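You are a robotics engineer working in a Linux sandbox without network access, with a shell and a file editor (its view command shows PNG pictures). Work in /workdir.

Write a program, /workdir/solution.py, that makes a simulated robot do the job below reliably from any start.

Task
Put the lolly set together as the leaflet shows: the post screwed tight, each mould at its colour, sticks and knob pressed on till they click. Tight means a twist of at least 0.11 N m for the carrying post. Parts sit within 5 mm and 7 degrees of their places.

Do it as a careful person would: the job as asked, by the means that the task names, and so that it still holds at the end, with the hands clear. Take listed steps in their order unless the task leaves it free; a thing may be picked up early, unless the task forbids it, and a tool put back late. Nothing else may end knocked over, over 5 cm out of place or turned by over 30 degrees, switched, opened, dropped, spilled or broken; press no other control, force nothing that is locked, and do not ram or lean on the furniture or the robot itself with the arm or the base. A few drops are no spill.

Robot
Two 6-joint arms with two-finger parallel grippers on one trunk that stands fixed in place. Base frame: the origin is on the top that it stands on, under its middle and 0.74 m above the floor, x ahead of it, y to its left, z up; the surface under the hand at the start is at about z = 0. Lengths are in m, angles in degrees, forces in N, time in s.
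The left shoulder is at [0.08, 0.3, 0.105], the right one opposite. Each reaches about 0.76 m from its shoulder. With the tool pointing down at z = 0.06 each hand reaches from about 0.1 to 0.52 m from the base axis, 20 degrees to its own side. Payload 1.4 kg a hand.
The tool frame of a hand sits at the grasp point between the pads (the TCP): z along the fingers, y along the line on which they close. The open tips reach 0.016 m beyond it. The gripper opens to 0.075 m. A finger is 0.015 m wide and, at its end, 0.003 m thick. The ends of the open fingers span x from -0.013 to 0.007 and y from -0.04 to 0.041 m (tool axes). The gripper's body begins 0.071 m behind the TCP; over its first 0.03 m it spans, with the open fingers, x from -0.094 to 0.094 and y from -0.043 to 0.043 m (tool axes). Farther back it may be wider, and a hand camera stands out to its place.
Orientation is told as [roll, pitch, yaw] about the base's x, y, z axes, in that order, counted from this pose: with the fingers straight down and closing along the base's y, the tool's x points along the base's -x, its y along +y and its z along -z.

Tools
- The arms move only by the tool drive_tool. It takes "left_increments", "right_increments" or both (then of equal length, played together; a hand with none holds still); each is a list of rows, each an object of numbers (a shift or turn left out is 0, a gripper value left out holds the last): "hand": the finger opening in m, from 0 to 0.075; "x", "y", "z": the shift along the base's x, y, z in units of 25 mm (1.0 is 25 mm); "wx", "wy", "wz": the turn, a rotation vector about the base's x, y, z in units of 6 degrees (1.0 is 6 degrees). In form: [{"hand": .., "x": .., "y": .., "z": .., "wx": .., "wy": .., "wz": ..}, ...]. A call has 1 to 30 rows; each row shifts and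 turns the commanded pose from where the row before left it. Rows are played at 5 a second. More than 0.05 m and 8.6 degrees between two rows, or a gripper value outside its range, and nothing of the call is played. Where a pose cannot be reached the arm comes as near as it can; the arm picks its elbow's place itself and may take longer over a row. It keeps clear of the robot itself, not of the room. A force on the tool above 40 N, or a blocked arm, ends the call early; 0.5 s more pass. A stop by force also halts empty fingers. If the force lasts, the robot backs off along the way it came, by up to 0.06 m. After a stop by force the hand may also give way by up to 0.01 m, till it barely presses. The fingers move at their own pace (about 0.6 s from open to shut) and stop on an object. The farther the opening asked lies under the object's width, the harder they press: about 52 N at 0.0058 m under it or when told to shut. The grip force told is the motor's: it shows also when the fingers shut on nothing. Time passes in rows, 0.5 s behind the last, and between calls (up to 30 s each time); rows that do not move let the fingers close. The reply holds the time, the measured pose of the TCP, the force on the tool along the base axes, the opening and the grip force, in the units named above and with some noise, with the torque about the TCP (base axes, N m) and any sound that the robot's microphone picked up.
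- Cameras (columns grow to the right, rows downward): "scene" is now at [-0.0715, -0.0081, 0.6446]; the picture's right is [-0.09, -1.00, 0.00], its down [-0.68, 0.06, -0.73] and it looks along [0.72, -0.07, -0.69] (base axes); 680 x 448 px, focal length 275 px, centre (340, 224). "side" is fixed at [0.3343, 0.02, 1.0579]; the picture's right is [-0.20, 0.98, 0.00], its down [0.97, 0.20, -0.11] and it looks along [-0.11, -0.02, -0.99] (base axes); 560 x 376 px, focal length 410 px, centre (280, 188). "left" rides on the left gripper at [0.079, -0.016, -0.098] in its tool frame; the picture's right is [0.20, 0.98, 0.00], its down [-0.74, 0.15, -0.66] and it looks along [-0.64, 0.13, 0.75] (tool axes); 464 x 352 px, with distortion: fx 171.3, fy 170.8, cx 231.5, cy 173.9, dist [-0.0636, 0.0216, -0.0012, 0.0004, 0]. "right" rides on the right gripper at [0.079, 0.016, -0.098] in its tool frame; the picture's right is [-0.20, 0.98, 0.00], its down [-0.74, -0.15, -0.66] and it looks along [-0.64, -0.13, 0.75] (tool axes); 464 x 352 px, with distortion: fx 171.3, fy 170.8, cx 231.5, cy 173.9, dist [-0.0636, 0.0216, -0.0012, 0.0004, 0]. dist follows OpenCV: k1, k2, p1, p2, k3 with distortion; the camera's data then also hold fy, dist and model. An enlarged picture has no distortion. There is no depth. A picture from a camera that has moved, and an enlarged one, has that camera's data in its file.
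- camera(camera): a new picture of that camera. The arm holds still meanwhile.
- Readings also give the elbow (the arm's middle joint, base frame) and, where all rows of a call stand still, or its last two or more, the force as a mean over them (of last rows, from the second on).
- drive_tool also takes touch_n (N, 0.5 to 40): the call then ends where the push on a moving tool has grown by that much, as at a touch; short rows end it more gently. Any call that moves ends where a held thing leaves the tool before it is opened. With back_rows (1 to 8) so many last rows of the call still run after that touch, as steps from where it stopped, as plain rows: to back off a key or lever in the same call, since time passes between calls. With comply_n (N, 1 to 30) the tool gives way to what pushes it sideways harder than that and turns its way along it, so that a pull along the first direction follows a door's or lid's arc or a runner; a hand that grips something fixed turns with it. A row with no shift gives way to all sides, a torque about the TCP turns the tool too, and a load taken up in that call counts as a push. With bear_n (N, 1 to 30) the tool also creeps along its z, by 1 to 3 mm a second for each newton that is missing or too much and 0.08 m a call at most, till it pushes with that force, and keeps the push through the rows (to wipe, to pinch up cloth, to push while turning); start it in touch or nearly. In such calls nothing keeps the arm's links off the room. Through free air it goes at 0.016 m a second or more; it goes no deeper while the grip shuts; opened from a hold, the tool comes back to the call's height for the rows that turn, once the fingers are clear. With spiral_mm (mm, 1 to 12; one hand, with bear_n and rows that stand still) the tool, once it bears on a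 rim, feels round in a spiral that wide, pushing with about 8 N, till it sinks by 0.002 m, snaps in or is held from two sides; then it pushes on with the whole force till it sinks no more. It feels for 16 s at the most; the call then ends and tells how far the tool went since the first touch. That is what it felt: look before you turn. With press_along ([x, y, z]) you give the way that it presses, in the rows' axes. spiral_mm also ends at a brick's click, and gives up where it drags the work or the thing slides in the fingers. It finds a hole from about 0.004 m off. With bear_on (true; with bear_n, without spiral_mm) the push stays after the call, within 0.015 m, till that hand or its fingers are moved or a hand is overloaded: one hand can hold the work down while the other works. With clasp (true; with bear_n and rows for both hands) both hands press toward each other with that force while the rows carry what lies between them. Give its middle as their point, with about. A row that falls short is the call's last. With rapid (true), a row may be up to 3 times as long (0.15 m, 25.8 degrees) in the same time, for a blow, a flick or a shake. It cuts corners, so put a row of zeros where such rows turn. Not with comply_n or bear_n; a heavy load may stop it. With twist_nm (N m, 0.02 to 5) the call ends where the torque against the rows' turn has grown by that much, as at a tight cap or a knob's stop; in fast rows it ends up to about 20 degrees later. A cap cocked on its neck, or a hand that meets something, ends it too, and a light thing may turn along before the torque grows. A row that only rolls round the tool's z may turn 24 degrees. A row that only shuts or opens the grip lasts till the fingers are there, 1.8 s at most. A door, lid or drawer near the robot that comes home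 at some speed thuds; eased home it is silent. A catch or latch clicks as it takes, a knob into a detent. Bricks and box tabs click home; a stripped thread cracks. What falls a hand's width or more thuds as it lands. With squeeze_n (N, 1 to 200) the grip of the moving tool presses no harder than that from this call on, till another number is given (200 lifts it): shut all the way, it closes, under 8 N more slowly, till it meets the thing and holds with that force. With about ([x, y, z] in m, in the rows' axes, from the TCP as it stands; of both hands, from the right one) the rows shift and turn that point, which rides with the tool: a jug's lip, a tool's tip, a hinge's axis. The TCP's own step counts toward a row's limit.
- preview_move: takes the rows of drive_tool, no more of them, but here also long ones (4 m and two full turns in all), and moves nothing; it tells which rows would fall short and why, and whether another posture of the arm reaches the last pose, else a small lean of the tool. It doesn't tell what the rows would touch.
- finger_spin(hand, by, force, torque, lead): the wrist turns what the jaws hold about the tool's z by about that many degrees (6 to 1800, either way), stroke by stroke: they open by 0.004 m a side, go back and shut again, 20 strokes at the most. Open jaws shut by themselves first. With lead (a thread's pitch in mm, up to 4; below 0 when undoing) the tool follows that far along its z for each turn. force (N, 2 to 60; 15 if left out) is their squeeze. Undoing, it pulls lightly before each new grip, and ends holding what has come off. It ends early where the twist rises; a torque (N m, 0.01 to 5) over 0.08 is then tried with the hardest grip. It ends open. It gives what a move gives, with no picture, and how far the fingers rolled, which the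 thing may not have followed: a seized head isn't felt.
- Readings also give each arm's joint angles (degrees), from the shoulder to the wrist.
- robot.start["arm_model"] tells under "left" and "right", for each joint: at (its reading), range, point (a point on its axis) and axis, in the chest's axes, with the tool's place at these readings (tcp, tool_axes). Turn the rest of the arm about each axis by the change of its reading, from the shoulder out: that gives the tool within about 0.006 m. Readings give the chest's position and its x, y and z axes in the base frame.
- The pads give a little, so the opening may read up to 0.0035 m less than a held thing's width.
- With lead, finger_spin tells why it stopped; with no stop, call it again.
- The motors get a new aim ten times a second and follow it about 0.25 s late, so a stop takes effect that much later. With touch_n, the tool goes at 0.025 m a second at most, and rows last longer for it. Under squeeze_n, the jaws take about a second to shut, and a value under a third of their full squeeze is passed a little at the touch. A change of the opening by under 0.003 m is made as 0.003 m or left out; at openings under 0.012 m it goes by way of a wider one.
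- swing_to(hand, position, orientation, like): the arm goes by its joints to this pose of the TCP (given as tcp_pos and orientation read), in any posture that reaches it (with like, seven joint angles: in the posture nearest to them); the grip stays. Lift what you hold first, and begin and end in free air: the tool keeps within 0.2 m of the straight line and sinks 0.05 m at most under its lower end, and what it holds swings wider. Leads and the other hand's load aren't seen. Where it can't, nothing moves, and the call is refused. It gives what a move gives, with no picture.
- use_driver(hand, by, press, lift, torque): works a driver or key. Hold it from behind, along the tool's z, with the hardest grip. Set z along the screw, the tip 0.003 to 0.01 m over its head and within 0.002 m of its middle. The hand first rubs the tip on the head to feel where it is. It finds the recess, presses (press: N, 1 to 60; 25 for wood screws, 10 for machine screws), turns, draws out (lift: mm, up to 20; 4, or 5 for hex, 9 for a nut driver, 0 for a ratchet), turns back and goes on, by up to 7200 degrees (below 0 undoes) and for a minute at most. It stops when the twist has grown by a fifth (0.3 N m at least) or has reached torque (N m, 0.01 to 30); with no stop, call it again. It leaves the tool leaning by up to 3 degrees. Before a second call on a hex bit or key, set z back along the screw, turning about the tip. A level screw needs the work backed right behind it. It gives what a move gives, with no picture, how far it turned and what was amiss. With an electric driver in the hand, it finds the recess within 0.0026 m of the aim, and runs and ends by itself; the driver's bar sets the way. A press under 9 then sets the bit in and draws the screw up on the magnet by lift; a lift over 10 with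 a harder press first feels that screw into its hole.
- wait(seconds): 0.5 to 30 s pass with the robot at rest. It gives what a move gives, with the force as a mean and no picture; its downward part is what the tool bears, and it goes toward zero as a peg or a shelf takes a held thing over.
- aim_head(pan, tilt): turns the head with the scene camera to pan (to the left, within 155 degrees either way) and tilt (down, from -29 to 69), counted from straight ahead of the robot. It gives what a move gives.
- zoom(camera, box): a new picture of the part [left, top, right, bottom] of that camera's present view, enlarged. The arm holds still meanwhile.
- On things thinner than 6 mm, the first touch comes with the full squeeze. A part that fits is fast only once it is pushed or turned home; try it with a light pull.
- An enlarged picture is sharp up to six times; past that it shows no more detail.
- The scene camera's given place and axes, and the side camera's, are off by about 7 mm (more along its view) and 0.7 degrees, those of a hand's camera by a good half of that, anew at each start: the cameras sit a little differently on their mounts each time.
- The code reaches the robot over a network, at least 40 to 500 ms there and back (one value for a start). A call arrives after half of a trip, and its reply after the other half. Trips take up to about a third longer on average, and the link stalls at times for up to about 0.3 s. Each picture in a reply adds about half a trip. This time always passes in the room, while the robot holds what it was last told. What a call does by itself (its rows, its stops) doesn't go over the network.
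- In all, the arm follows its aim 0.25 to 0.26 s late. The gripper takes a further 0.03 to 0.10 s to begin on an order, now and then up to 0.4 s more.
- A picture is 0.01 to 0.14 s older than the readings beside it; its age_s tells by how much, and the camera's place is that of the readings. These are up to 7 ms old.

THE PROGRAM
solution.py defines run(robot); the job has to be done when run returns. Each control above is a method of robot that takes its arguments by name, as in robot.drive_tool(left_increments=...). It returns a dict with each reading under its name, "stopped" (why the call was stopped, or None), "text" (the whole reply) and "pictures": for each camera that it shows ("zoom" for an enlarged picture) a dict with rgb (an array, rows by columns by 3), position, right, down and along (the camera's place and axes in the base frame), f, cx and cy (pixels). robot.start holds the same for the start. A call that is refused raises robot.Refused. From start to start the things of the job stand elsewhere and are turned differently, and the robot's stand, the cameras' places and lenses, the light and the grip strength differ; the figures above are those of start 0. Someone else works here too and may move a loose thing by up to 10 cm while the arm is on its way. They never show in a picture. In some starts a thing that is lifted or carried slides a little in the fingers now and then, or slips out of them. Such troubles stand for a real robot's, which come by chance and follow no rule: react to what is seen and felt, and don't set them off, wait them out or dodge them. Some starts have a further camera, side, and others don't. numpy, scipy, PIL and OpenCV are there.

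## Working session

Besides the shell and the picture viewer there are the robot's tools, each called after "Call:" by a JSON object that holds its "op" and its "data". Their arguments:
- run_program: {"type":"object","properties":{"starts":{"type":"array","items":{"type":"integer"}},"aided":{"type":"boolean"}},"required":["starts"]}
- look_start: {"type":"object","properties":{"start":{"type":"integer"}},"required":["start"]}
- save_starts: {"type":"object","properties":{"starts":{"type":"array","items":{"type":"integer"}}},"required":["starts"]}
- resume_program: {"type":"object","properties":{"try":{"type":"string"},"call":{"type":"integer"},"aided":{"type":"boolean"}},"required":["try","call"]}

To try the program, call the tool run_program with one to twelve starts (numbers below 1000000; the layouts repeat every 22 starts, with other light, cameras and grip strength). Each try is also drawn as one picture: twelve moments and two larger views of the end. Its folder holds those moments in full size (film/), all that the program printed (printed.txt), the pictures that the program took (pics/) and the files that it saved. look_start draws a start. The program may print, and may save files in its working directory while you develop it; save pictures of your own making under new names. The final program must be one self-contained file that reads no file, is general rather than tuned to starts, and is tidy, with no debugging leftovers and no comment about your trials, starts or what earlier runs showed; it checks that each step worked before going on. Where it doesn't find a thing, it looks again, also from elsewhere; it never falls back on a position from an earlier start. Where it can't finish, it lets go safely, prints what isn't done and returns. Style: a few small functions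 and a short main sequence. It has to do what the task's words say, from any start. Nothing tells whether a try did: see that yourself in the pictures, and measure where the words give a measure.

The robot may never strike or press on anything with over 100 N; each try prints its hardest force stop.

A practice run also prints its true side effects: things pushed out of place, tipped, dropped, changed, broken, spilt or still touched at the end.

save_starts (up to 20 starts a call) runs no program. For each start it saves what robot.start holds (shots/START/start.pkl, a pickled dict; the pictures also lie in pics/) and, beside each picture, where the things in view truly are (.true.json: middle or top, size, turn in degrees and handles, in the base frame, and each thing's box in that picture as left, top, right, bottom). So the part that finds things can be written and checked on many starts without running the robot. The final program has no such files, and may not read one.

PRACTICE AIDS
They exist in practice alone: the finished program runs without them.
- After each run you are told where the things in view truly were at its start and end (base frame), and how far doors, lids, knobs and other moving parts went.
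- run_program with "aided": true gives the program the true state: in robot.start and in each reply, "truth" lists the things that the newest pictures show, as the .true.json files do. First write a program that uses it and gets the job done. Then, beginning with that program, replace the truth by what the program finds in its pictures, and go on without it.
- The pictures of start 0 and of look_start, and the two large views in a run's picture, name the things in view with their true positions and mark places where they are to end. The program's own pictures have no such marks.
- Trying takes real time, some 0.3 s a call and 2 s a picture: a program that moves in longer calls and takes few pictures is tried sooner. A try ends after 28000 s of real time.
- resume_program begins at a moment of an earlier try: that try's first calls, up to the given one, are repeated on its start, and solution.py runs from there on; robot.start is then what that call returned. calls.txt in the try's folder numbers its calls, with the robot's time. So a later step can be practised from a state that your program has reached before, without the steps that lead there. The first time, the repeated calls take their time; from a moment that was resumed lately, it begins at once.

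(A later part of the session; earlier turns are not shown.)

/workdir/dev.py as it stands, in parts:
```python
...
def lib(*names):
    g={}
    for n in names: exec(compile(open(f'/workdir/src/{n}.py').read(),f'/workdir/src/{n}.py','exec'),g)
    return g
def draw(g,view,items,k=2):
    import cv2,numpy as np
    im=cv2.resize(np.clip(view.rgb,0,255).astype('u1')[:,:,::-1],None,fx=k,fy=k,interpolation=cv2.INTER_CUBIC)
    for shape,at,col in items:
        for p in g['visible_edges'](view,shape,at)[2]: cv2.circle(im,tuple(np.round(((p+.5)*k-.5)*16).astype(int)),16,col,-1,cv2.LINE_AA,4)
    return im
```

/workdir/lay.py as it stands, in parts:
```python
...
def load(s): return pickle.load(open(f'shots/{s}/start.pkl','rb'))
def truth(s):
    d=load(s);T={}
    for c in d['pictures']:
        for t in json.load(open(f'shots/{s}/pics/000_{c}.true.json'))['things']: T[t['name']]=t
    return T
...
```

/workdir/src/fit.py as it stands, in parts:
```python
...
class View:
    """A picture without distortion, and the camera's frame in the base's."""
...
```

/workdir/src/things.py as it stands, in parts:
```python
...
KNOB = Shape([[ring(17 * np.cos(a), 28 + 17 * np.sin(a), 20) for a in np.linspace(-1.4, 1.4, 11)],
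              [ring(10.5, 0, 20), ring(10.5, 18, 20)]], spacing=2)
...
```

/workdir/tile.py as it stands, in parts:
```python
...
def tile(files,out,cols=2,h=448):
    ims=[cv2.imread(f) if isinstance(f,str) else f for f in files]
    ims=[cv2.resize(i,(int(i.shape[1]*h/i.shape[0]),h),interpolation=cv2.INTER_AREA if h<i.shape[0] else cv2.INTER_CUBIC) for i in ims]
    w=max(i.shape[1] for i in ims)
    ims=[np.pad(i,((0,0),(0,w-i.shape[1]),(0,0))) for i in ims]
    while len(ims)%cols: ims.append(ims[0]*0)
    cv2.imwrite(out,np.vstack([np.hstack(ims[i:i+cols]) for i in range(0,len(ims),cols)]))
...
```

```bash
cd /workdir && cat src/room.py src/calibrate.py src/grips.py
```

```text
# ---------------------------------------------------------------- keeping clear of things

FINGER = Shape([[box((-9, 7), (0, 2.5), (16,)), box((-22, 7), (0, 5), (0,))],
                [box((-22, 7), (0, 5), (0,)), box((-42, 8), (0, 14), (-24,)), box((-62, 9), (0, 20), (-40,)),
                 box((-62, 10), (0, 26), (-68,))],
                [box((-62,), (0, 14), (-40, -68)), box((-97,), (0, 14), (-53, -68))]], spacing=4)
PALM = Shape([[box((-97, 10), (-43, 43), (-66, -96))], [box((-94, -70), (-25, 25), (-96, -108))],
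              [ring(29, -96, 12) - (44, 0, 0), ring(29, -170, 12) - (44, 0, 0)]], spacing=9)
CAMERA = Shape([[box((68, 108), (-3, 35), (-93, -133))], [box((-15,), (-6, 6), (-108, -122)), box((80,), (8, 22), (-106, -120))]],
               spacing=7)
FOOT = Shape([[ring(55, 0, 16), ring(55, 145, 16)], [box((-36, 36), (-100, 100), (0, 6))]], spacing=7)
POLE = Shape([[ring(58, 0, 16), ring(58, 30, 16), ring(45, 500, 16)]], spacing=12)
LEAFLET = Shape([[box((505, 515), (-400, 400), (0, 330))]], spacing=12)
LINK = Shape([[ring(50 * np.cos(a), 50 * np.sin(a), 10) for a in np.linspace(-1.3, 1.3, 5)]], spacing=12)
MIRROR = np.diag([1.0, -1.0, 1.0, 1.0])


def hand_parts(side, opening):
    """The gripper as shapes with their places in the tool's frame."""
    jaw = shift(y=opening / 2)
    return [(FINGER, jaw), (FINGER, MIRROR @ jaw), (PALM, np.eye(4)), (CAMERA, MIRROR if side == "left" else np.eye(4))]


def hand_points(side, opening):
    return np.vstack([apply(at, shape.skin) for shape, at in hand_parts(side, opening)])


def bones(arm, q=None):
    """Points along the middle of upper arm, forearm and wrist."""
    shoulder, elbow, wrist, centre, _ = (f[:3, 3] for f in arm.frames(q))
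    k = np.linspace(0, 1, 12)[:, None]
    return np.vstack([shoulder + (elbow - shoulder) * k, elbow + (wrist - elbow) * k, centre])


def arm_bodies(arm):
    """An arm as it stands, as shapes with their places."""
    tool = arm.tool()
    return ([(shape, tool @ at) for shape, at in hand_parts(arm.side, arm.width())]
            + [(LINK, pose(point)) for point in bones(arm)[::2]])


class Room:
    """All that one arm has to keep clear of."""

    def __init__(self, arm, things, without=()):
        self.arm = arm
        bodies = [(FOOT, arm.foot), (FOOT, arm.other.foot), (POLE, np.eye(4)), (LEAFLET, np.eye(4))] + arm_bodies(arm.other)
        bodies += [(SHAPES[name], at) for name, at in things.items() if name not in without]
        self.bodies = [(shape, inv(at)) for shape, at in bodies]
        boxes = [apply(at, shape.corners) for shape, at in bodies]
        self.lows, self.highs = np.array([b.min(0) for b in boxes]), np.array([b.max(0) for b in boxes])

    def gap(self, points, most, first=0):
        """How near the points come to the table or any body from the first on, up to the most that matters."""
        low, high = points.min(0), points.max(0)
        most = min(most, low[2])
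        for k in np.flatnonzero(((self.lows < high + most) & (self.highs > low - most)).all(1)):
            if k >= first and most > 0:
                most = self.bodies[k][0].gap(apply(self.bodies[k][1], points), most)
        return most

    def clearance(self, q, carried, most):
        """The same for the arm in a posture, with points that ride on its tool."""
        points, links = apply(self.arm.tool(q), carried), bones(self.arm, q)
        to_itself = cdist(points[::7], links[:19]).min() - 0.035
        return min(self.gap(points, most), self.gap(links[6:], most + 0.045, first=1) - 0.045, to_itself)

    def passable(self, a, b, carried, ends, wanted):
        """Whether the way by the joints from a to b keeps the wanted gap, or nearly that of the end it is close to."""
        count = int(np.abs(b - a).max() / 1.5) + 2
        for k in np.random.default_rng(0).permutation(count):
            q = a + (b - a) * k / (count - 1)
            least = min([wanted] + [gap - 0.002 + 0.0007 * np.abs(q - end).max() for end, gap in ends])
            if self.clearance(q, carried, wanted) < least:
                return False
        return True

    def route(self, goal, carried, wanted):
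        """Postures that lead from the present one to the goal, by way of others tried at random."""
        arm, random = self.arm, np.random.default_rng(0)
        ends = [(q, self.clearance(q, carried, wanted)) for q in (arm.aim, goal)]
        if self.passable(arm.aim, goal, carried, ends, wanted):
            return [goal]
        trees = [[[arm.aim]], [[goal]]]
        for attempt in range(600):
            a, b = (tree[random.integers(len(tree))][-1] for tree in trees)
            wide = min(1.0, 0.3 + attempt / 40)
            step = wide * random.normal((0, 0, 0.09, 0, 0, 0), (0.06, 0.06, 0.04, 0.3, 0.3, 0.3))
            via = arm.solve(stepped(arm.tool(a + (b - a) * random.choice([0, 0.5, 1])), step))
            if via is None or self.clearance(via, carried, wanted) < wanted:
                continue
            ways = [next((way + [via] for way in sorted(tree, key=lambda way: np.abs(way[-1] - via).max() + 30 * len(way))[:4]
                          if self.passable(way[-1], via, carried, ends, wanted)), None) for tree in trees]
            if ways[0] and ways[1]:
                return ways[0][1:] + ways[1][-2::-1]
            for tree, way in zip(trees, ways):
                tree += [way] if way else []
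        raise Trouble("there is no free way for the %s arm" % arm.side)

    def travel(self, goal, carried, wanted=0.02):
        for q in self.route(goal, carried, wanted):
            self.arm.swing(q)

# ---------------------------------------------------------------- measuring the arms' errors on the stand


def aimed(eye, target, roll, above):
    """A camera frame at the eye that shows the target so many degrees above its middle."""
    ahead = unit(target - eye)
    right = unit(np.cross(ahead, UP))
    return pose(eye, np.c_[right, np.cross(ahead, right), ahead]) @ turn("z", roll) @ turn("x", -above)


def viewpoints(arm, room, stand, count):
    """Postures, as unlike as may be, from which the hand's camera sees the stand."""
    random, centre, found = np.random.default_rng(1), apply(stand, STAND.centre), []
    home = np.degrees(np.arctan2(*(arm.base[:3, 3] - centre)[1::-1]))
    hand = hand_points(arm.side, 0.075)
    for _ in range(6000):
        around, above, far, roll, aside = random.uniform((-90, 20, 0.2, 120, -30), (90, 75, 0.38, 240, 30))
        eye = centre + apply(turn("z", home + around) @ turn("y", -above), (far, 0, 0))
        q = arm.solve(aimed(eye, centre, roll, 22) @ turn("y", aside) @ inv(arm.mount), 8)
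        if q is not None and arm.tool(q)[2, 3] > 0.18 and room.clearance(q, hand, 0.06) >= 0.06:
            found.append(q)
            if len(found) == 6 * count:
                break
    chosen = [min(found, key=lambda q: np.abs(q[4:]).sum())]
    while len(chosen) < count:
        chosen.append(max(found, key=lambda q: np.linalg.norm((chosen - q) * (1.5, 1.5, 1.5, 1, 1, 0.6), axis=1).min()))
    tour = [chosen.pop(0)]
    while chosen:
        tour.append(chosen.pop(int(np.argmin(np.abs(chosen - tour[-1]).max(1)))))
    return tour


def sight_stand(view, stand, wide):
    """The stand's fit in a view whose camera may be well off."""
    best = None
    for nod, roll in [(0, 0)] + [(n, r) for n in (-5, 0, 5, 10, -10) for r in (0, -5, 5)] * wide:
        askew = view.frame @ shift(y=0.1, z=-0.1) @ turn("x", nod) @ turn("z", roll) @ shift(y=-0.1, z=0.1) @ inv(view.frame)
        found = fit([view], STAND, "white", askew @ stand, (40, 40, 40, 6, 6, 6), search=0.04 if wide else 0.015, reach=0.012)
        if best is None or found.count > best.count:
            best = found
        if best.share > 0.85:
            break
    return best


def adjust(arm, sights, stand):
    """Set the arm's errors so that all its sights of the stand agree with where that is."""
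    top = shift(z=DECK / 1000)

    def misses(errors):
        arm.set_errors(errors)
        rows = [(errors - ERRORS) / ERROR_SPREAD]
        for q, seen in sights:
            miss = step_between(stand @ top, arm.eye(q) @ seen @ top)
            miss = np.r_[miss[:3] * 1000, np.degrees(miss[3:]) * 5] / 0.6
            rows.append(miss / (1 + miss @ miss / 30) ** 0.25)
        return np.concatenate(rows)

    best = least_squares(misses, arm.errors)
    arm.set_errors(best.x)
    return np.linalg.norm(best.fun[len(ERRORS):].reshape(-1, 6), axis=1)


def calibrate(arm, things):
    sights, stand = [], things["stand"]
    room, hand = Room(arm, things), hand_points(arm.side, 0.075)
    for posture in viewpoints(arm, room, stand, 12):
        room.travel(posture, hand, 0.05)
        arm.settle(arm.tool(posture), 0.01)
        picture, q = arm.snap(apply(stand, STAND.corners), 0.1 if len(sights) > 1 else 0.6)
        if not sights:
            arm.white = white_of(picture["rgb"])
        view = View(picture, arm.eye(q), arm.white)
        found = sight_stand(view, stand, len(sights) < 2)
        if found.share > 0.6 and found.count > 150:
            sights.append((q, inv(view.frame) @ found.at))
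            misses = adjust(arm, sights, stand)
    room.travel(arm.park, hand, 0.05)
    if len(sights) < 6:
        raise Trouble("the %s hand's camera did not find the stand" % arm.side)
    return misses

# ---------------------------------------------------------------- how the parts are held and where they belong

PLAY = 0.016  # how much wider than a part the fingers stand when they come and go


class Grip:
    """A way to hold a part: the tool's poses in the part's frame that its symmetry makes alike."""

    def __init__(self, tool, copies, width, cost):
        self.tools = [turn("z", 360 * k / copies) @ tool for k in range(copies)]
        self.width, self.cost = width, cost


class Kind:
    """A kind of part. It is gripped at a height across one of its widths and lifted by so much; entry is how far above
    its seat it meets its host, and it clicks home if it is a push fit (all in mm)."""

    def __init__(self, shape, copies, height, widths, lift, entry, push_fit):
        self.shape, self.copies, self.push_fit = shape, copies, push_fit
        self.lift, self.entry = lift / 1000, entry / 1000
        self.grips = []
        for (yaw, width), tilt, back in itertools.product(widths.items(), range(-100, 101, 5), (0, 9)):
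            tool = shift(z=height / 1000) @ turn("z", yaw) @ turn("y", -tilt) @ DOWN @ shift(x=0.002, z=-back / 1000)
            clear = shape.distance(apply(tool, hand_points("left", width / 1000 + 0.006)[::3])).min() > 0.002
            if clear and (tilt % 10 == 0 or 0 < tilt < 60):
                cost = abs(tilt - 20) / 30 + back / 4 + (yaw != 90) * 0.5
                self.grips.append(Grip(tool, copies, width / 1000, cost))
        self.grips.sort(key=lambda grip: grip.cost)


KINDS = {"post": Kind(POST, 8, 109, {22.5: 24}, 50, 12, False),
         "knob": Kind(KNOB, 16, 28, {90: 34}, 35, 12, True),
         "mould": Kind(MOULD, 2, 78, {90: 46, 0: 26.8}, 50, 26, False),
         "stick": Kind(STICK, 2, 26, {90: 23.6, 0: 11.9}, 72, 7, True)}
# Each part's host and its seat there.
SEATS = {"post": ("stand", shift(z=DECK / 1000)), "knob": ("post", shift(z=0.1246))}
for _colour, _pocket in POCKETS.items():
    SEATS[_colour + " mould"] = ("stand", shift(_pocket[0] / 1000, _pocket[1] / 1000, POCKET_FLOOR / 1000))
    SEATS[_colour + " stick"] = (_colour + " mould", shift(z=0.088))


def kind_of(name):
    return KINDS[name.split()[-1]]


def seat_of(name, things):
    host, seat = SEATS[name]
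    return things[host] @ seat


def seat_on_stand(name):
    host, seat = SEATS[name]
    return seat if host == "stand" else seat_on_stand(host) @ seat


def rate(room, tool, width, lift):
    """What it costs to come down on a pose, close or open the fingers and go up again; None if it cannot be done."""
    arm, postures, gap = room.arm, [], 0.012
    for height in (lift, 0, lift / 2, lift / 4):
        postures.insert(0, arm.solve(raised(tool, height), 5))
        if postures[0] is None:
            return None
    hand = both_openings(arm.side, width)
    for q in (postures[2], postures[3], postures[1], postures[0]):
        gap = room.clearance(q, hand, gap)
        if gap < 0.0025:
            return None
    return (0.012 - gap) * 150 + max(0, 15 - min(map(margin, postures))) / 12 + (postures[2][4] / 60) ** 2


@functools.lru_cache(maxsize=None)
def both_openings(side, width):
    return thinned(np.vstack([hand_points(side, width), hand_points(side, width + PLAY)]), 0.002)


def best_hold(room, kind, grip, at):
    """Cost and pose, in the part's frame, of the best way to use a grip on a part at a pose; None if there is none."""
    costs = [(rate(room, at @ tool, grip.width, kind.lift), k) for k, tool in enumerate(grip.tools)
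             if abs((at @ tool)[2, 1]) < 0.45]
    cost, k = min(((cost, k) for cost, k in costs if cost is not None), default=(None, None))
    return None if cost is None else (cost, grip.tools[k])


def best_transfer(rooms, kind, start, end):
    """The cheapest way to carry a part from one pose to another: cost, arm, grip, tool in the part's frame, end pose."""
    best = None
    for grip, room in itertools.product(kind.grips, rooms):
        if best and grip.cost >= best[0]:
            break
        first = best_hold(room, kind, grip, start)
        second = first and best_hold(room, kind, grip, end)
        if second and (not best or grip.cost + first[0] + second[0] < best[0]):
            best = (grip.cost + first[0] + second[0], room.arm, grip, first[1], end @ second[1] @ inv(first[1]))
    return best
```

```bash
cd /workdir && cat src/skills.py src/devkit.py src/expkit.py src/exp10.py
```

```text
# ---------------------------------------------------------------- handling the parts


class Cell:
    """The robot's arms, where the things are believed to be, and which parts are in their seats."""

    def __init__(self, robot):
        self.robot, self.things, self.seated = robot, {}, []
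        self.arms = [Arm(robot, "left"), Arm(robot, "right")]
        self.arms[0].other, self.arms[1].other = self.arms[::-1]

    def room(self, arm, *without):
        return Room(arm, self.things, without + (arm.holds,))

    def place_stand(self, at):
        motion = at @ inv(self.things["stand"])
        for name in ["stand"] + self.seated:
            self.things[name] = motion @ self.things[name]


def travel(cell, arm, q):
    """Bring the arm, with what it holds, to a posture."""
    points = hand_points(arm.side, arm.width())
    if arm.holds:
        points = np.vstack([points, apply(arm.held, SHAPES[arm.holds].skin)])
    cell.room(arm).travel(q, points)


def park(cell, arm):
    if np.abs(arm.aim - arm.park).max() > 3:
        travel(cell, arm, arm.park)


def in_the_way(bodies, eye, shape, at):
    """Those of the bodies that may hide a part of the shape from the eye."""
    sight = apply(at, shape.centre) - eye
    near = []
    for other, place in bodies:
        middle = apply(place, other.centre) - eye
        share = np.clip(middle @ sight / (sight @ sight), 0, 1)
        if np.linalg.norm(middle - share * sight) < other.radius + share * shape.radius:
            near.append((other, place, 0.0015 if other in (FINGER, PALM, CAMERA) else 0.0))
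    return near


def view_of(cell, arm, name, at):
    """A close view of a thing from the hand's camera, which knows what stands in its way."""
    view = arm.look(apply(at, SHAPES[name].corners), 0.03 if name == "stand" else 0.2)
    bodies = [(SHAPES[other], arm.tool() @ arm.held if other == arm.holds else place)
              for other, place in cell.things.items() if other != name]
    bodies += [(shape, arm.tool() @ place) for shape, place in hand_parts(arm.side, arm.width())[:3]]
    view.blockers = in_the_way(bodies, view.frame[:3, 3], SHAPES[name], at)
    return view


def sight(cell, arm, name, slack, search=0.008):
    """Look where a thing exactly is, and note it."""
    at, shape = cell.things[name], SHAPES[name]
    found = fit([view_of(cell, arm, name, at)], shape, COLOURS[name], at, slack, pose(apply(at, shape.centre)), search)
    if found.share < 0.4 or found.count < 25:
        raise Trouble("the %s is not where it was" % name)
    if name == "stand":
        cell.place_stand(found.at)
    else:
        cell.things[name] = found.at


def sight_held(cell, arm):
    """Look how the part lies in the fingers."""
    tool = arm.tool()
    at, shape = tool @ arm.held, SHAPES[arm.holds]
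    found = fit([view_of(cell, arm, arm.holds, at)], shape, COLOURS[arm.holds], at, (2, 0.5, 2, 0.7, 3, 0.7), tool, 0.005)
    if found.share < 0.4 or found.count < 25:
        raise Trouble("the %s has shifted in the fingers" % arm.holds)
    arm.held = inv(tool) @ found.at


def reach_for(cell, arm, name, grip, hold):
    """Come down on a part and close the fingers on it."""
    kind = kind_of(name)
    park(cell, arm.other)
    arm.grip(grip.width + PLAY)
    above = raised(cell.things[name] @ hold, kind.lift)
    travel(cell, arm, arm.need(above))
    arm.settle(above, 0.004)
    sight(cell, arm, name, (5, 5, 1.5, 1.5, 1.5, 6))
    tool = cell.things[name] @ hold
    arm.slide(raised(tool, kind.lift), shake=1)
    arm.slide(tool, shake=0.8)
    arm.settle(tool, 0.0015)
    arm.grip(0)
    if abs(arm.width() - grip.width + 0.001) > 0.004:
        raise Trouble("the fingers missed the %s" % name)
    arm.holds, arm.held = name, inv(hold)


def pick(cell, arm, name, grip, hold):
    reach_for(cell, arm, name, grip, hold)
    above = raised(arm.tool(arm.aim), kind_of(name).lift)
    arm.slide(above, shake=0.7)
    arm.settle(above, 0.004)
    sight_held(cell, arm)


def let_go(cell, arm):
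    """Open the fingers and rise off the part."""
    name, tool = arm.holds, arm.tool()
    cell.things[name], arm.holds = tool @ arm.held, None
    arm.play([arm.joints()] * 3, push=0)
    arm.grip(arm.width() + PLAY)
    arm.slide(raised(tool, kind_of(name).lift), shake=0.5)


def insert(cell, arm, seat):
    """Bring the held part over its seat, aim by eye and lower it in."""
    name, kind = arm.holds, kind_of(arm.holds)
    host = SEATS[name][0]
    spin = inv(seat_of(name, cell.things)) @ seat

    def tool(height):
        return raised(seat_of(name, cell.things) @ spin, height) @ inv(arm.held)

    travel(cell, arm, arm.need(tool(kind.lift)))
    arm.settle(tool(kind.lift), 0.002)
    sight_held(cell, arm)
    sight(cell, arm, "stand", (4, 4, 1, 0.2, 0.2, 2))
    if host != "stand":
        sight(cell, arm, host, (1, 1, 0.5, 1, 1, 2), 0.003)
    arm.slide(tool(kind.lift), shake=1)
    arm.slide(tool(kind.entry + 0.007), shake=1)
    arm.settle(tool(kind.entry + 0.007), 0.0008)
    arm.slide(tool(kind.entry - 0.006), pace=0.002, shake=0.8)
    arm.slide(tool(0), pace=0.003, shake=0.8)
    return tool(0)


def press_home(arm, tool):
    """Push straight down, harder and harder, till the held part clicks."""
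    arm.clicked = False
    for push in range(4, 33, 4):
        arm.slide(tool, shake=0.6, push=push)
        if arm.clicked:
            break
    arm.slide(tool, shake=0.5, push=0)
    return arm.clicked

# ---- dev only
import pickle,time,builtins,os
np.set_printoptions(precision=2,suppress=True,linewidth=220)
_LOG=open('log.txt','w');_T={'t':0,'n':0,'pics':0}
def log(*a): _LOG.write('%6.1f #%d '%(_T['t'],_T['n'])+' '.join(str(x) for x in a)+'\n');_LOG.flush()
def P(t): return '(%.1f %.1f %.1f y%.1f t%.1f)'%(*t[:3,3]*1000,yaw_of(t),tilt_of(t))
def D(a,b): d=step_between(a,b);return '[%.1f %.1f %.1f | %.1f %.1f %.1f]'%(*d[:3]*1000,*np.degrees(d[3:]))
TRUTH={}
def true_name(n): return {'lolly stand':'stand','carrying post':'post','ball knob':'knob','tall drainer':'tall rack','low drainer':'low rack'}.get(n,n.replace(' lolly',''))
def true_pose(t):
    n=true_name(t['name']);c=pose(t['centre'])@turn('z',t['yaw'])
    if 'stick' in n: return c@turn('x',t['tilt'] if t['tilt']>45 else 0)@shift(z=.0085)
    if n=='knob': return c@shift(z=-.0225)
    return c@shift(z=-t['size'][2]/2)
def note_truth(r):
    for t in r.get('truth') or []:
        if true_name(t['name']) in SHAPES: TRUTH[true_name(t['name'])]=true_pose(t);TRUTH['raw '+true_name(t['name'])]=t
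class Spy:
    def __init__(s,robot): s.robot,s.start,s.Refused=robot,robot.start,robot.Refused;note_truth(robot.start)
    def __getattr__(s,k):
        def call(**kw):
            r=getattr(s.robot,k)(**kw);_T['n']+=1;_T['t']=r.get('time',_T['t']);note_truth(r)
            extra={a:b for a,b in r.items() if not a.startswith(('left_','right_','chest','head','left joints','right joints','taken','stop')) and 'times;' not in a and a not in('text','time','pictures','truth','stopped')}
            if k!='preview_move' and (r.get('stopped') or extra): log('  REPLY',k,r.get('stopped'),extra)
            return r
        return call
def overlay(view,items,k=1):
    im=np.ascontiguousarray(np.clip(view.rgb,0,255).astype('u1')[:,:,::-1])
    if k>1: im=cv2.resize(im,None,fx=k,fy=k,interpolation=cv2.INTER_CUBIC)
    for shape,at,col in items:
        for p in visible_edges(view,shape,at)[2]: cv2.circle(im,tuple(np.round(((p+.5)*k-.5)*16).astype(int)),10,col,-1,cv2.LINE_AA,4)
    return im
def save(tag,im):
    _T['pics']+=1;cv2.imwrite('d%03d_%s.jpg'%(_T['pics'],tag.replace(' ','_')),im,[1,88]);return _T['pics']
def tool_at(p,yaw=0,tilt=0): return pose(p)@turn('z',yaw)@turn('y',-tilt)@DOWN
def st(a): r=a.reply;return 'F%s M%s dq%s w%.1f'%(np.array(r.get(a.side+'_mean force',r[a.side+'_wrist_force'])),np.array(r[a.side+'_moment']),inverse(a.base,a.order)-a.joints(),a.width()*1000)
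def raw(n): t=TRUTH['raw '+n];return t['centre'],t['yaw'],t['tilt']
_fit=fit;TAG=['']
def fit(views,shape,colour,guess,slack,pivot=None,search=0.0,reach=0.004):
    f=_fit(views,shape,colour,guess,slack,pivot,search,reach)
    if TAG[0]:
        n=save(TAG[0],overlay(views[0],[(shape,guess,(255,0,0)),(shape,f.at,(0,0,255))],2));c=pose(shape.centre)
        tr=TRUTH.get(TAG[0].replace('held ',''))
        log('fit',TAG[0],'pic',n,'share %.2f n %d'%(f.share,f.count),'moved',D(guess@c,f.at@c),'vs truth',D(tr@c,f.at@c) if tr is not None else '')
        pickle.dump(dict(rgb=views[0].rgb.astype('f2'),f=views[0].f,middle=views[0].middle,frame=views[0].frame,tag=TAG[0],guess=guess,at=f.at,truth=tr,slack=slack,pivot=pivot,search=search,
            blockers=[([k for k,v in globals().items() if v is b[0]][0],)+b[1:] for b in views[0].blockers]),open('v%03d.pkl'%n,'wb'))
    return f
def tagged(fn,tag):
    def g(*a,**k):
        TAG[0]=tag(*a)
        try: return fn(*a,**k)
        finally: TAG[0]=''
    return g
sight=tagged(sight,lambda c,a,n,*r:n);sight_held=tagged(sight_held,lambda c,a:'held '+a.holds)
_follow=Arm.follow
def follow(s,tools,**k):
    _follow(s,tools,**k);log('  slid',s.side[0],'z%.0f'%(tools[-1][2,3]*1000),D(tools[-1],s.tool()),st(s),'push %.0f'%s.push)
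Arm.follow=follow
_route=Room.route
def route(s,*a):
    t=time.time();w=_route(s,*a);log('route',s.arm.side[0],len(w),'%.1fs'%(time.time()-t),w[-1].round());return w
Room.route=route
def begin(robot):
    cell=Cell(Spy(robot))
    for a in cell.arms:
        sg=1 if a.side=='left' else -1
        a.slide(tool_at((.38,sg*.29,.2),0,25),pace=.012);a.swing(a.need(tool_at((.3,sg*.29,.28),0,35)));a.swing(a.park)
    cell.robot.aim_head(pan=0,tilt=55);cell.robot.camera(camera='scene')
    cell.things={k:v for k,v in TRUTH.items() if k in SHAPES}
    return cell
def move(cell,name,arms):
    t=time.time();kind=kind_of(name);p=best_transfer([cell.room(a,name) for a in arms],kind,cell.things[name],seat_of(name,cell.things))
    if p is None: log('NO PLAN',name);return
    cost,arm,grip,hold,seat=p;log('PLAN',name,arm.side,'cost %.1f'%cost,'tilt %.0f'%tilt_of(hold@DOWN),'w',grip.width,'%.1fs'%(time.time()-t))
    pick(cell,arm,name,grip,hold);return arm,insert(cell,arm,seat)
def run(robot):
    cell=begin(robot);L,R=cell.arms;things=cell.things
    for a in cell.arms: log(calibrate(a,things),a.errors)
    arm,T=move(cell,'post',[R]);log(raw('post'),raw('stand'))
    axis=pose(apply(things['stand'],(0,0,0)));mid=yaw_of(turn('z',np.degrees(np.arctan2(*(axis-R.base)[1::-1,3]))))
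    T=R.tool();y0=yaw_of(T@DOWN);at=lambda y:axis@turn('z',y-y0)@inv(axis)@T;y=y0;end=mid-45;tight=False
    for k in range(16):
        R.slide(at(y),shake=.6,push=5)
        while y>end+1:
            y=max(end,y-(30 if k<10 else 10));R.follow([at(y+3),at(y)],pace=.007)
            if R.reply['right_moment'][2]>.25: tight=True;break
        if tight: break
        R.play([R.aim]*3,push=0);R.grip(.044);R.follow([at(a) for a in np.arange(end+10,end+91,10)],pace=.012);y=end+90
        T=raised(T,-.00037);R.settle(at(y),.002);R.grip(0)
    R.drive([{}]*3);log('tight',k,y,st(R));R.held=inv(R.tool())@seat_of('post',things);let_go(cell,R);cell.seated.append('post')
    R.settle(R.tool(R.aim),.004);sight(cell,R,'stand',(4,4,1,.2,.2,5));log(TRUTH['raw post'])
    for name,a in (('knob',R),('yellow mould',L),('orange mould',L),('red mould',L),('green mould',L),('blue mould',L),('purple mould',L)):
        r=move(cell,name,[a])
        if r is None: continue
        if kind_of(name).push_fit: log('click',press_home(*r))
        let_go(cell,a);cell.seated.append(name);a.settle(a.tool(a.aim),.004);sight(cell,a,name,(2,2,2,2,2,3));log(raw(name))
    for name in [n for n in cell.seated if 'mould' in n]:
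        name=name.replace('mould','stick');r=move(cell,name,[R,L])
        if r is None: continue
        a=r[0];log('click',press_home(*r));let_go(cell,a);cell.seated.append(name);a.settle(a.tool(a.aim),.004);sight(cell,a,name,(2,2,2,2,2,3));log(raw(name))
```

```bash
cd /workdir && ls runs/015_start16 && cat dev.py lay.py tile.py && tail -30 runs/015_start16/log.txt | cut -c1-220
```

```text
calls.txt
d001_post.jpg
d002_held_post.jpg
d003_held_post.jpg
d004_stand.jpg
d005_stand.jpg
d006_knob.jpg
d007_held_knob.jpg
film
film.png
log.txt
pics
printed.txt
solution.py
v001.pkl
v002.pkl
v003.pkl
v004.pkl
v005.pkl
v006.pkl
v007.pkl
import sys,pickle,glob,json
from tile import tile
def lib(*names):
    g={}
    for n in names: exec(compile(open(f'/workdir/src/{n}.py').read(),f'/workdir/src/{n}.py','exec'),g)
    return g
def draw(g,view,items,k=2):
    import cv2,numpy as np
    im=cv2.resize(np.clip(view.rgb,0,255).astype('u1')[:,:,::-1],None,fx=k,fy=k,interpolation=cv2.INTER_CUBIC)
    for shape,at,col in items:
        for p in g['visible_edges'](view,shape,at)[2]: cv2.circle(im,tuple(np.round(((p+.5)*k-.5)*16).astype(int)),16,col,-1,cv2.LINE_AA,4)
    return im
import pickle,cv2,numpy as np,json
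def load(s): return pickle.load(open(f'shots/{s}/start.pkl','rb'))
def truth(s):
    d=load(s);T={}
    for c in d['pictures']:
        for t in json.load(open(f'shots/{s}/pics/000_{c}.true.json'))['things']: T[t['name']]=t
    return T
COL=dict(red=(0,0,220),orange=(0,140,255),yellow=(0,210,230),green=(0,160,0),blue=(230,90,0),purple=(170,0,140))
if __name__=='__main__':
    ims=[]
    for s in range(22):
        T=truth(s); im=np.full((230,400,3),255,np.uint8)
        P=lambda x,y:(int(200-y*400),int(215-x*400))
        for y in(.3,-.3): cv2.circle(im,P(.06,y),18,(0,0,0),1)
        cv2.circle(im,P(0,0),20,(0,0,0),1)
        for n,t in T.items():
            c=np.array(t['centre'][:2]);a=np.radians(t['yaw']);R=np.array([[np.cos(a),-np.sin(a)],[np.sin(a),np.cos(a)]])
            sz=np.array(t['size'][:2])/2
            if t['tilt']>45: sz[1]=.047
            pts=np.array([P(*(c+R@(sz*k))) for k in [(1,1),(1,-1),(-1,-1),(-1,1)]])
            cv2.polylines(im,[pts],True,COL.get(n.split()[0],(90,90,90)),1)
            if 'stand' in n: cv2.line(im,P(*c),P(*(c+R@[0,.07])),(0,0,255),2)
        cv2.putText(im,str(s),(5,20),0,.7,(0,0,0),2);ims.append(im)
        print(s,len(T),[(n.split()[0],t['centre'],t['yaw'],t['tilt']) for n,t in T.items() if 'mould' in n and t['centre'][2]<.047])
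    from tile import tile
    tile(ims,'/tmp/a.png',4,230)
import sys,cv2,numpy as np
def tile(files,out,cols=2,h=448):
    ims=[cv2.imread(f) if isinstance(f,str) else f for f in files]
    ims=[cv2.resize(i,(int(i.shape[1]*h/i.shape[0]),h),interpolation=cv2.INTER_AREA if h<i.shape[0] else cv2.INTER_CUBIC) for i in ims]
    w=max(i.shape[1] for i in ims)
    ims=[np.pad(i,((0,0),(0,w-i.shape[1]),(0,0))) for i in ims]
    while len(ims)%cols: ims.append(ims[0]*0)
    cv2.imwrite(out,np.vstack([np.hstack(ims[i:i+cols]) for i in range(0,len(ims),cols)]))
if __name__=='__main__':
    tile(sys.argv[4:],sys.argv[1],int(sys.argv[2]),int(sys.argv[3]))
 537.7 #216   slid r z140 [0.2 -0.9 -0.4 | -0.1 0.2 0.7] F[-0.6 -1.6  4. ] M[-0.04 -0.2   0.01] dq[ 0.21  1.59  0.88  2.3  -0.96  0.89] w24.1 push 5
 546.5 #219   slid r z140 [-0.2 -0.6 1.5 | 0.0 -0.4 -0.3] F[-1.2 -0.3 -1.1] M[-0.02 -0.04 -0.03] dq[-0.08  0.54 -0.39  0.36 -0.39 -0.33] w44.1 push 0
 553.0 #222   slid r z139 [-0.6 -0.3 -1.1 | -0.5 0.1 0.1] F[-2.1 -1.3  1.8] M[ 0.07 -0.06  0.  ] dq[-0.17  1.18  1.41  1.64  1.17  0.1 ] w24.1 push 5
 554.7 #223   slid r z139 [1.0 -0.4 -0.8 | -0.4 0.2 1.1] F[1.3 1.2 5.8] M[-0.09 -0.2   0.06] dq[0.21 0.66 2.21 1.32 1.68 1.43] w24.1 push 5
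 556.3 #224   slid r z139 [0.7 0.2 -0.8 | -0.3 0.1 0.8] F[1.3 1.4 5.6] M[-0.17 -0.04  0.06] dq[0.1  0.93 1.8  2.29 1.24 0.9 ] w24.1 push 5
 558.0 #225   slid r z139 [0.2 0.9 -1.2 | -0.5 0.2 0.9] F[ 0.9 -0.7  5. ] M[-0.01 -0.01  0.09] dq[-0.04  0.75  2.03  2.33  0.88  0.91] w24.1 push 5
 559.6 #226   slid r z139 [0.2 0.9 -1.1 | -0.5 0.3 1.1] F[0.1 0.6 4. ] M[-0.04 -0.17  0.06] dq[0.06 0.75 2.06 2.44 0.8  1.04] w24.1 push 5
 561.3 #227   slid r z139 [0.2 0.9 -1.2 | -0.4 0.3 0.7] F[ 0.6 -0.4  4. ] M[-0.1  -0.12  0.05] dq[0.04 0.87 1.85 2.69 0.31 0.66] w24.1 push 5
 562.9 #228   slid r z139 [-0.6 0.3 -1.3 | -0.2 0.0 0.8] F[-0.7 -1.   3. ] M[-0.18  0.06  0.08] dq[ 0.    1.41  1.05  3.24 -0.05  0.74] w24.1 push 5
 564.6 #229   slid r z139 [-0.4 0.4 -1.3 | -0.2 0.2 0.7] F[-0.9 -2.5  2.9] M[ 0.09 -0.21  0.02] dq[ 0.01  1.28  1.21  2.86 -0.4   0.66] w24.1 push 5
 566.2 #230   slid r z139 [-0.9 0.0 -1.0 | -0.1 -0.0 1.2] F[-0.4 -0.7  3.3] M[-0.18  0.11  0.08] dq[ 0.01  1.76  0.53  3.15 -0.56  1.2 ] w24.1 push 5
 567.9 #231   slid r z139 [-0.8 0.3 -1.1 | -0.2 0.2 0.8] F[-1.  -2.   2.6] M[ 0.04 -0.12  0.07] dq[-0.01  1.41  0.98  2.21 -0.97  0.81] w24.1 push 5
 576.6 #234   slid r z139 [-0.3 0.4 3.4 | 0.3 -0.5 -0.4] F[-2.9 -2.  -3.4] M[ 0.02 -0.02 -0.04] dq[-0.16  0.59 -0.1   0.29 -0.33 -0.54] w44.1 push 0
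 583.2 #237   slid r z139 [0.6 -0.2 0.9 | -0.1 -0.1 -0.2] F[0.9 2.  7. ] M[-0.07  0.04  0.01] dq[-0.    1.41  1.43  1.91  1.32 -0.12] w24.1 push 5
 584.9 #238   slid r z139 [0.3 0.3 0.9 | -0.2 -0.0 0.9] F[1.6 1.6 6.3] M[-0.09 -0.24  0.1 ] dq[0.04 0.97 2.1  1.54 1.53 1.03] w24.1 push 5
 586.5 #239   slid r z139 [0.4 0.2 0.7 | -0.3 0.1 1.2] F[0.7 1.1 7.2] M[-0.09 -0.32  0.01] dq[0.13 0.9  2.21 1.78 1.46 1.29] w24.1 push 5
 588.1 #240   slid r z139 [0.1 0.0 0.7 | -0.1 0.0 1.0] F[1.7 0.4 6.8] M[-0.23 -0.05  0.13] dq[0.16 1.19 1.81 2.45 1.18 1.07] w24.1 push 5
 589.8 #241   slid r z139 [-0.4 0.5 0.5 | -0.1 -0.0 1.7] F[0.8 0.8 6.9] M[-0.15 -0.08  0.24] dq[0.15 1.28 1.65 2.76 1.25 1.62] w24.1 push 5
 591.5 #242   slid r z139 [0.0 -0.1 0.4 | -0.1 -0.1 2.2] F[ 0.3 -1.1  4.1] M[-0.08 -0.1   0.27] dq[0.36 1.47 1.35 3.11 1.27 2.13] w24.1 push 5
 592.7 #243 tight 12 41.93005638560945 F[ 0.3  -0.21  4.18] M[-0.07 -0.08  0.23] dq[0.36 1.47 1.35 3.11 1.27 2.13] w24.1
 599.4 #246   slid r z189 [-0.4 -1.2 0.2 | 0.2 -0.4 -0.0] F[-2.1 -1.1 -1.2] M[ 0.   -0.01  0.04] dq[ 0.01  0.61 -0.8   0.59 -0.12  0.08] w40.0 push 0
 602.3 #248 fit stand pic 5 share 1.00 n 272 moved [0.6 0.1 -0.2 | 0.0 0.0 -5.3] vs truth [-0.5 -0.8 0.2 | 0.0 0.0 -0.3]
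 602.3 #248 {'name': 'carrying post', 'centre': [0.335, -0.006, 0.102], 'size': [0.025, 0.025, 0.136], 'yaw': -62.0, 'tilt': 0, 'foot_top_z': [0.034, 0.17]}
 602.3 #248 PLAN knob right cost 1.2 tilt 30 w 0.034 0.5s
 604.6 #249 route r 2 0.1s [  5.  23.  83.  68. -31. -83.]
 613.7 #253 fit knob pic 6 share 0.77 n 51 moved [-0.9 -0.6 0.2 | -0.1 -0.3 1.0] vs truth [-0.9 0.4 0.2 | -0.1 -0.3 1.0]
 616.2 #254   slid r z96 [-0.4 -0.3 0.1 | -0.0 0.2 -0.1] F[-0.3 -0.1 -0.4] M[ 0.   -0.02  0.01] dq[ 0.04 -0.04  0.1  -0.2  -0.02 -0.07] w49.9 push 0
 619.6 #255   slid r z61 [-1.4 -0.3 1.6 | -0.0 0.2 -0.0] F[-1.3 -0.2  0.4] M[-0.02  0.06  0.  ] dq[ 0.02  0.22  0.05 -0.47 -0.01  0.02] w49.9 push 0
 627.5 #258   slid r z96 [-1.1 -0.5 -5.5 | -0.0 0.8 -0.0] F[ 0.1  0.3 -1. ] M[-0.01  0.03 -0.02] dq[ 0.09 -0.54 -0.47  0.21  0.06  0.05] w32.8 push 0
 633.2 #261 fit held knob pic 7 share 0.27 n 17 moved [-0.2 -0.3 0.2 | -0.2 0.2 -0.0] vs truth [-1.3 -0.6 -0.1 | -0.4 0.3 1.3]
```

View /workdir/start0/pics/000_scene.png

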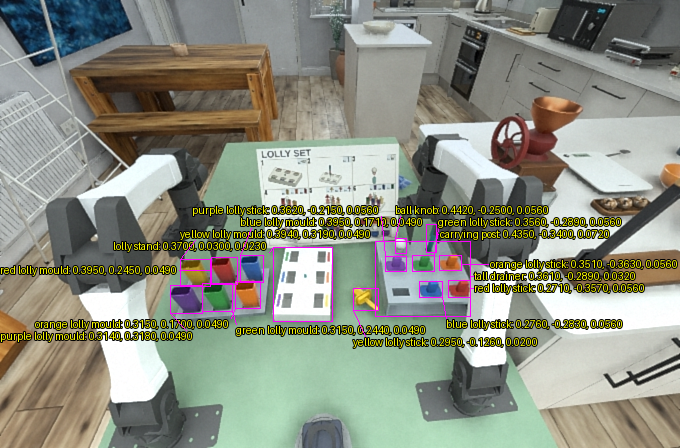

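```bash
cd /workdir && cat > knob1.py <<'E'
from dev import *
import numpy as np,cv2
g=lib('kin','fit','things','arm','room');globals().update(g)
def loadv(f):
    d=pickle.load(open(f,'rb'));v=View.__new__(View)
    v.rgb=d['rgb'].astype('f4');v.f=d['f'];v.middle=d['middle'];v.frame=d['frame'];v.size=np.array(v.rgb.shape[1::-1]);v.maps={}
    v.blockers=[(g[b[0]],)+tuple(b[1:]) for b in d['blockers']];return v,d
if __name__=='__main__':
    ims=[]
    for n in (6,7):
        v,d=loadv(f'runs/015_start16/v00{n}.pkl');print(v.f,v.size)
        ims.append(draw(g,v,[(KNOB,d['at'],(0,0,255))],2))
        ims.append(cv2.resize(np.clip(v.rgb,0,255).astype('u1')[:,:,::-1],None,fx=2,fy=2,interpolation=cv2.INTER_CUBIC))
    tile(ims,'/tmp/a.png',2,600)
E
python knob1.py; python -c "
from lay import *
T=truth(16);print(T['ball knob']);print(T['carrying post'])"
```

```text
721.2 [464 354]
657.8 [464 354]
{'name': 'ball knob', 'centre': [0.442, -0.218, 0.056], 'size': [0.034, 0.034, 0.045], 'yaw': -94.0, 'tilt': 0, 'foot_top_z': [0.034, 0.079], 'box': [382, 125, 397, 141]}
{'name': 'carrying post', 'centre': [0.436, -0.308, 0.072], 'size': [0.025, 0.025, 0.136], 'yaw': -94.0, 'tilt': 0, 'foot_top_z': [0.004, 0.14], 'box': [421, 130, 441, 147]}
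```

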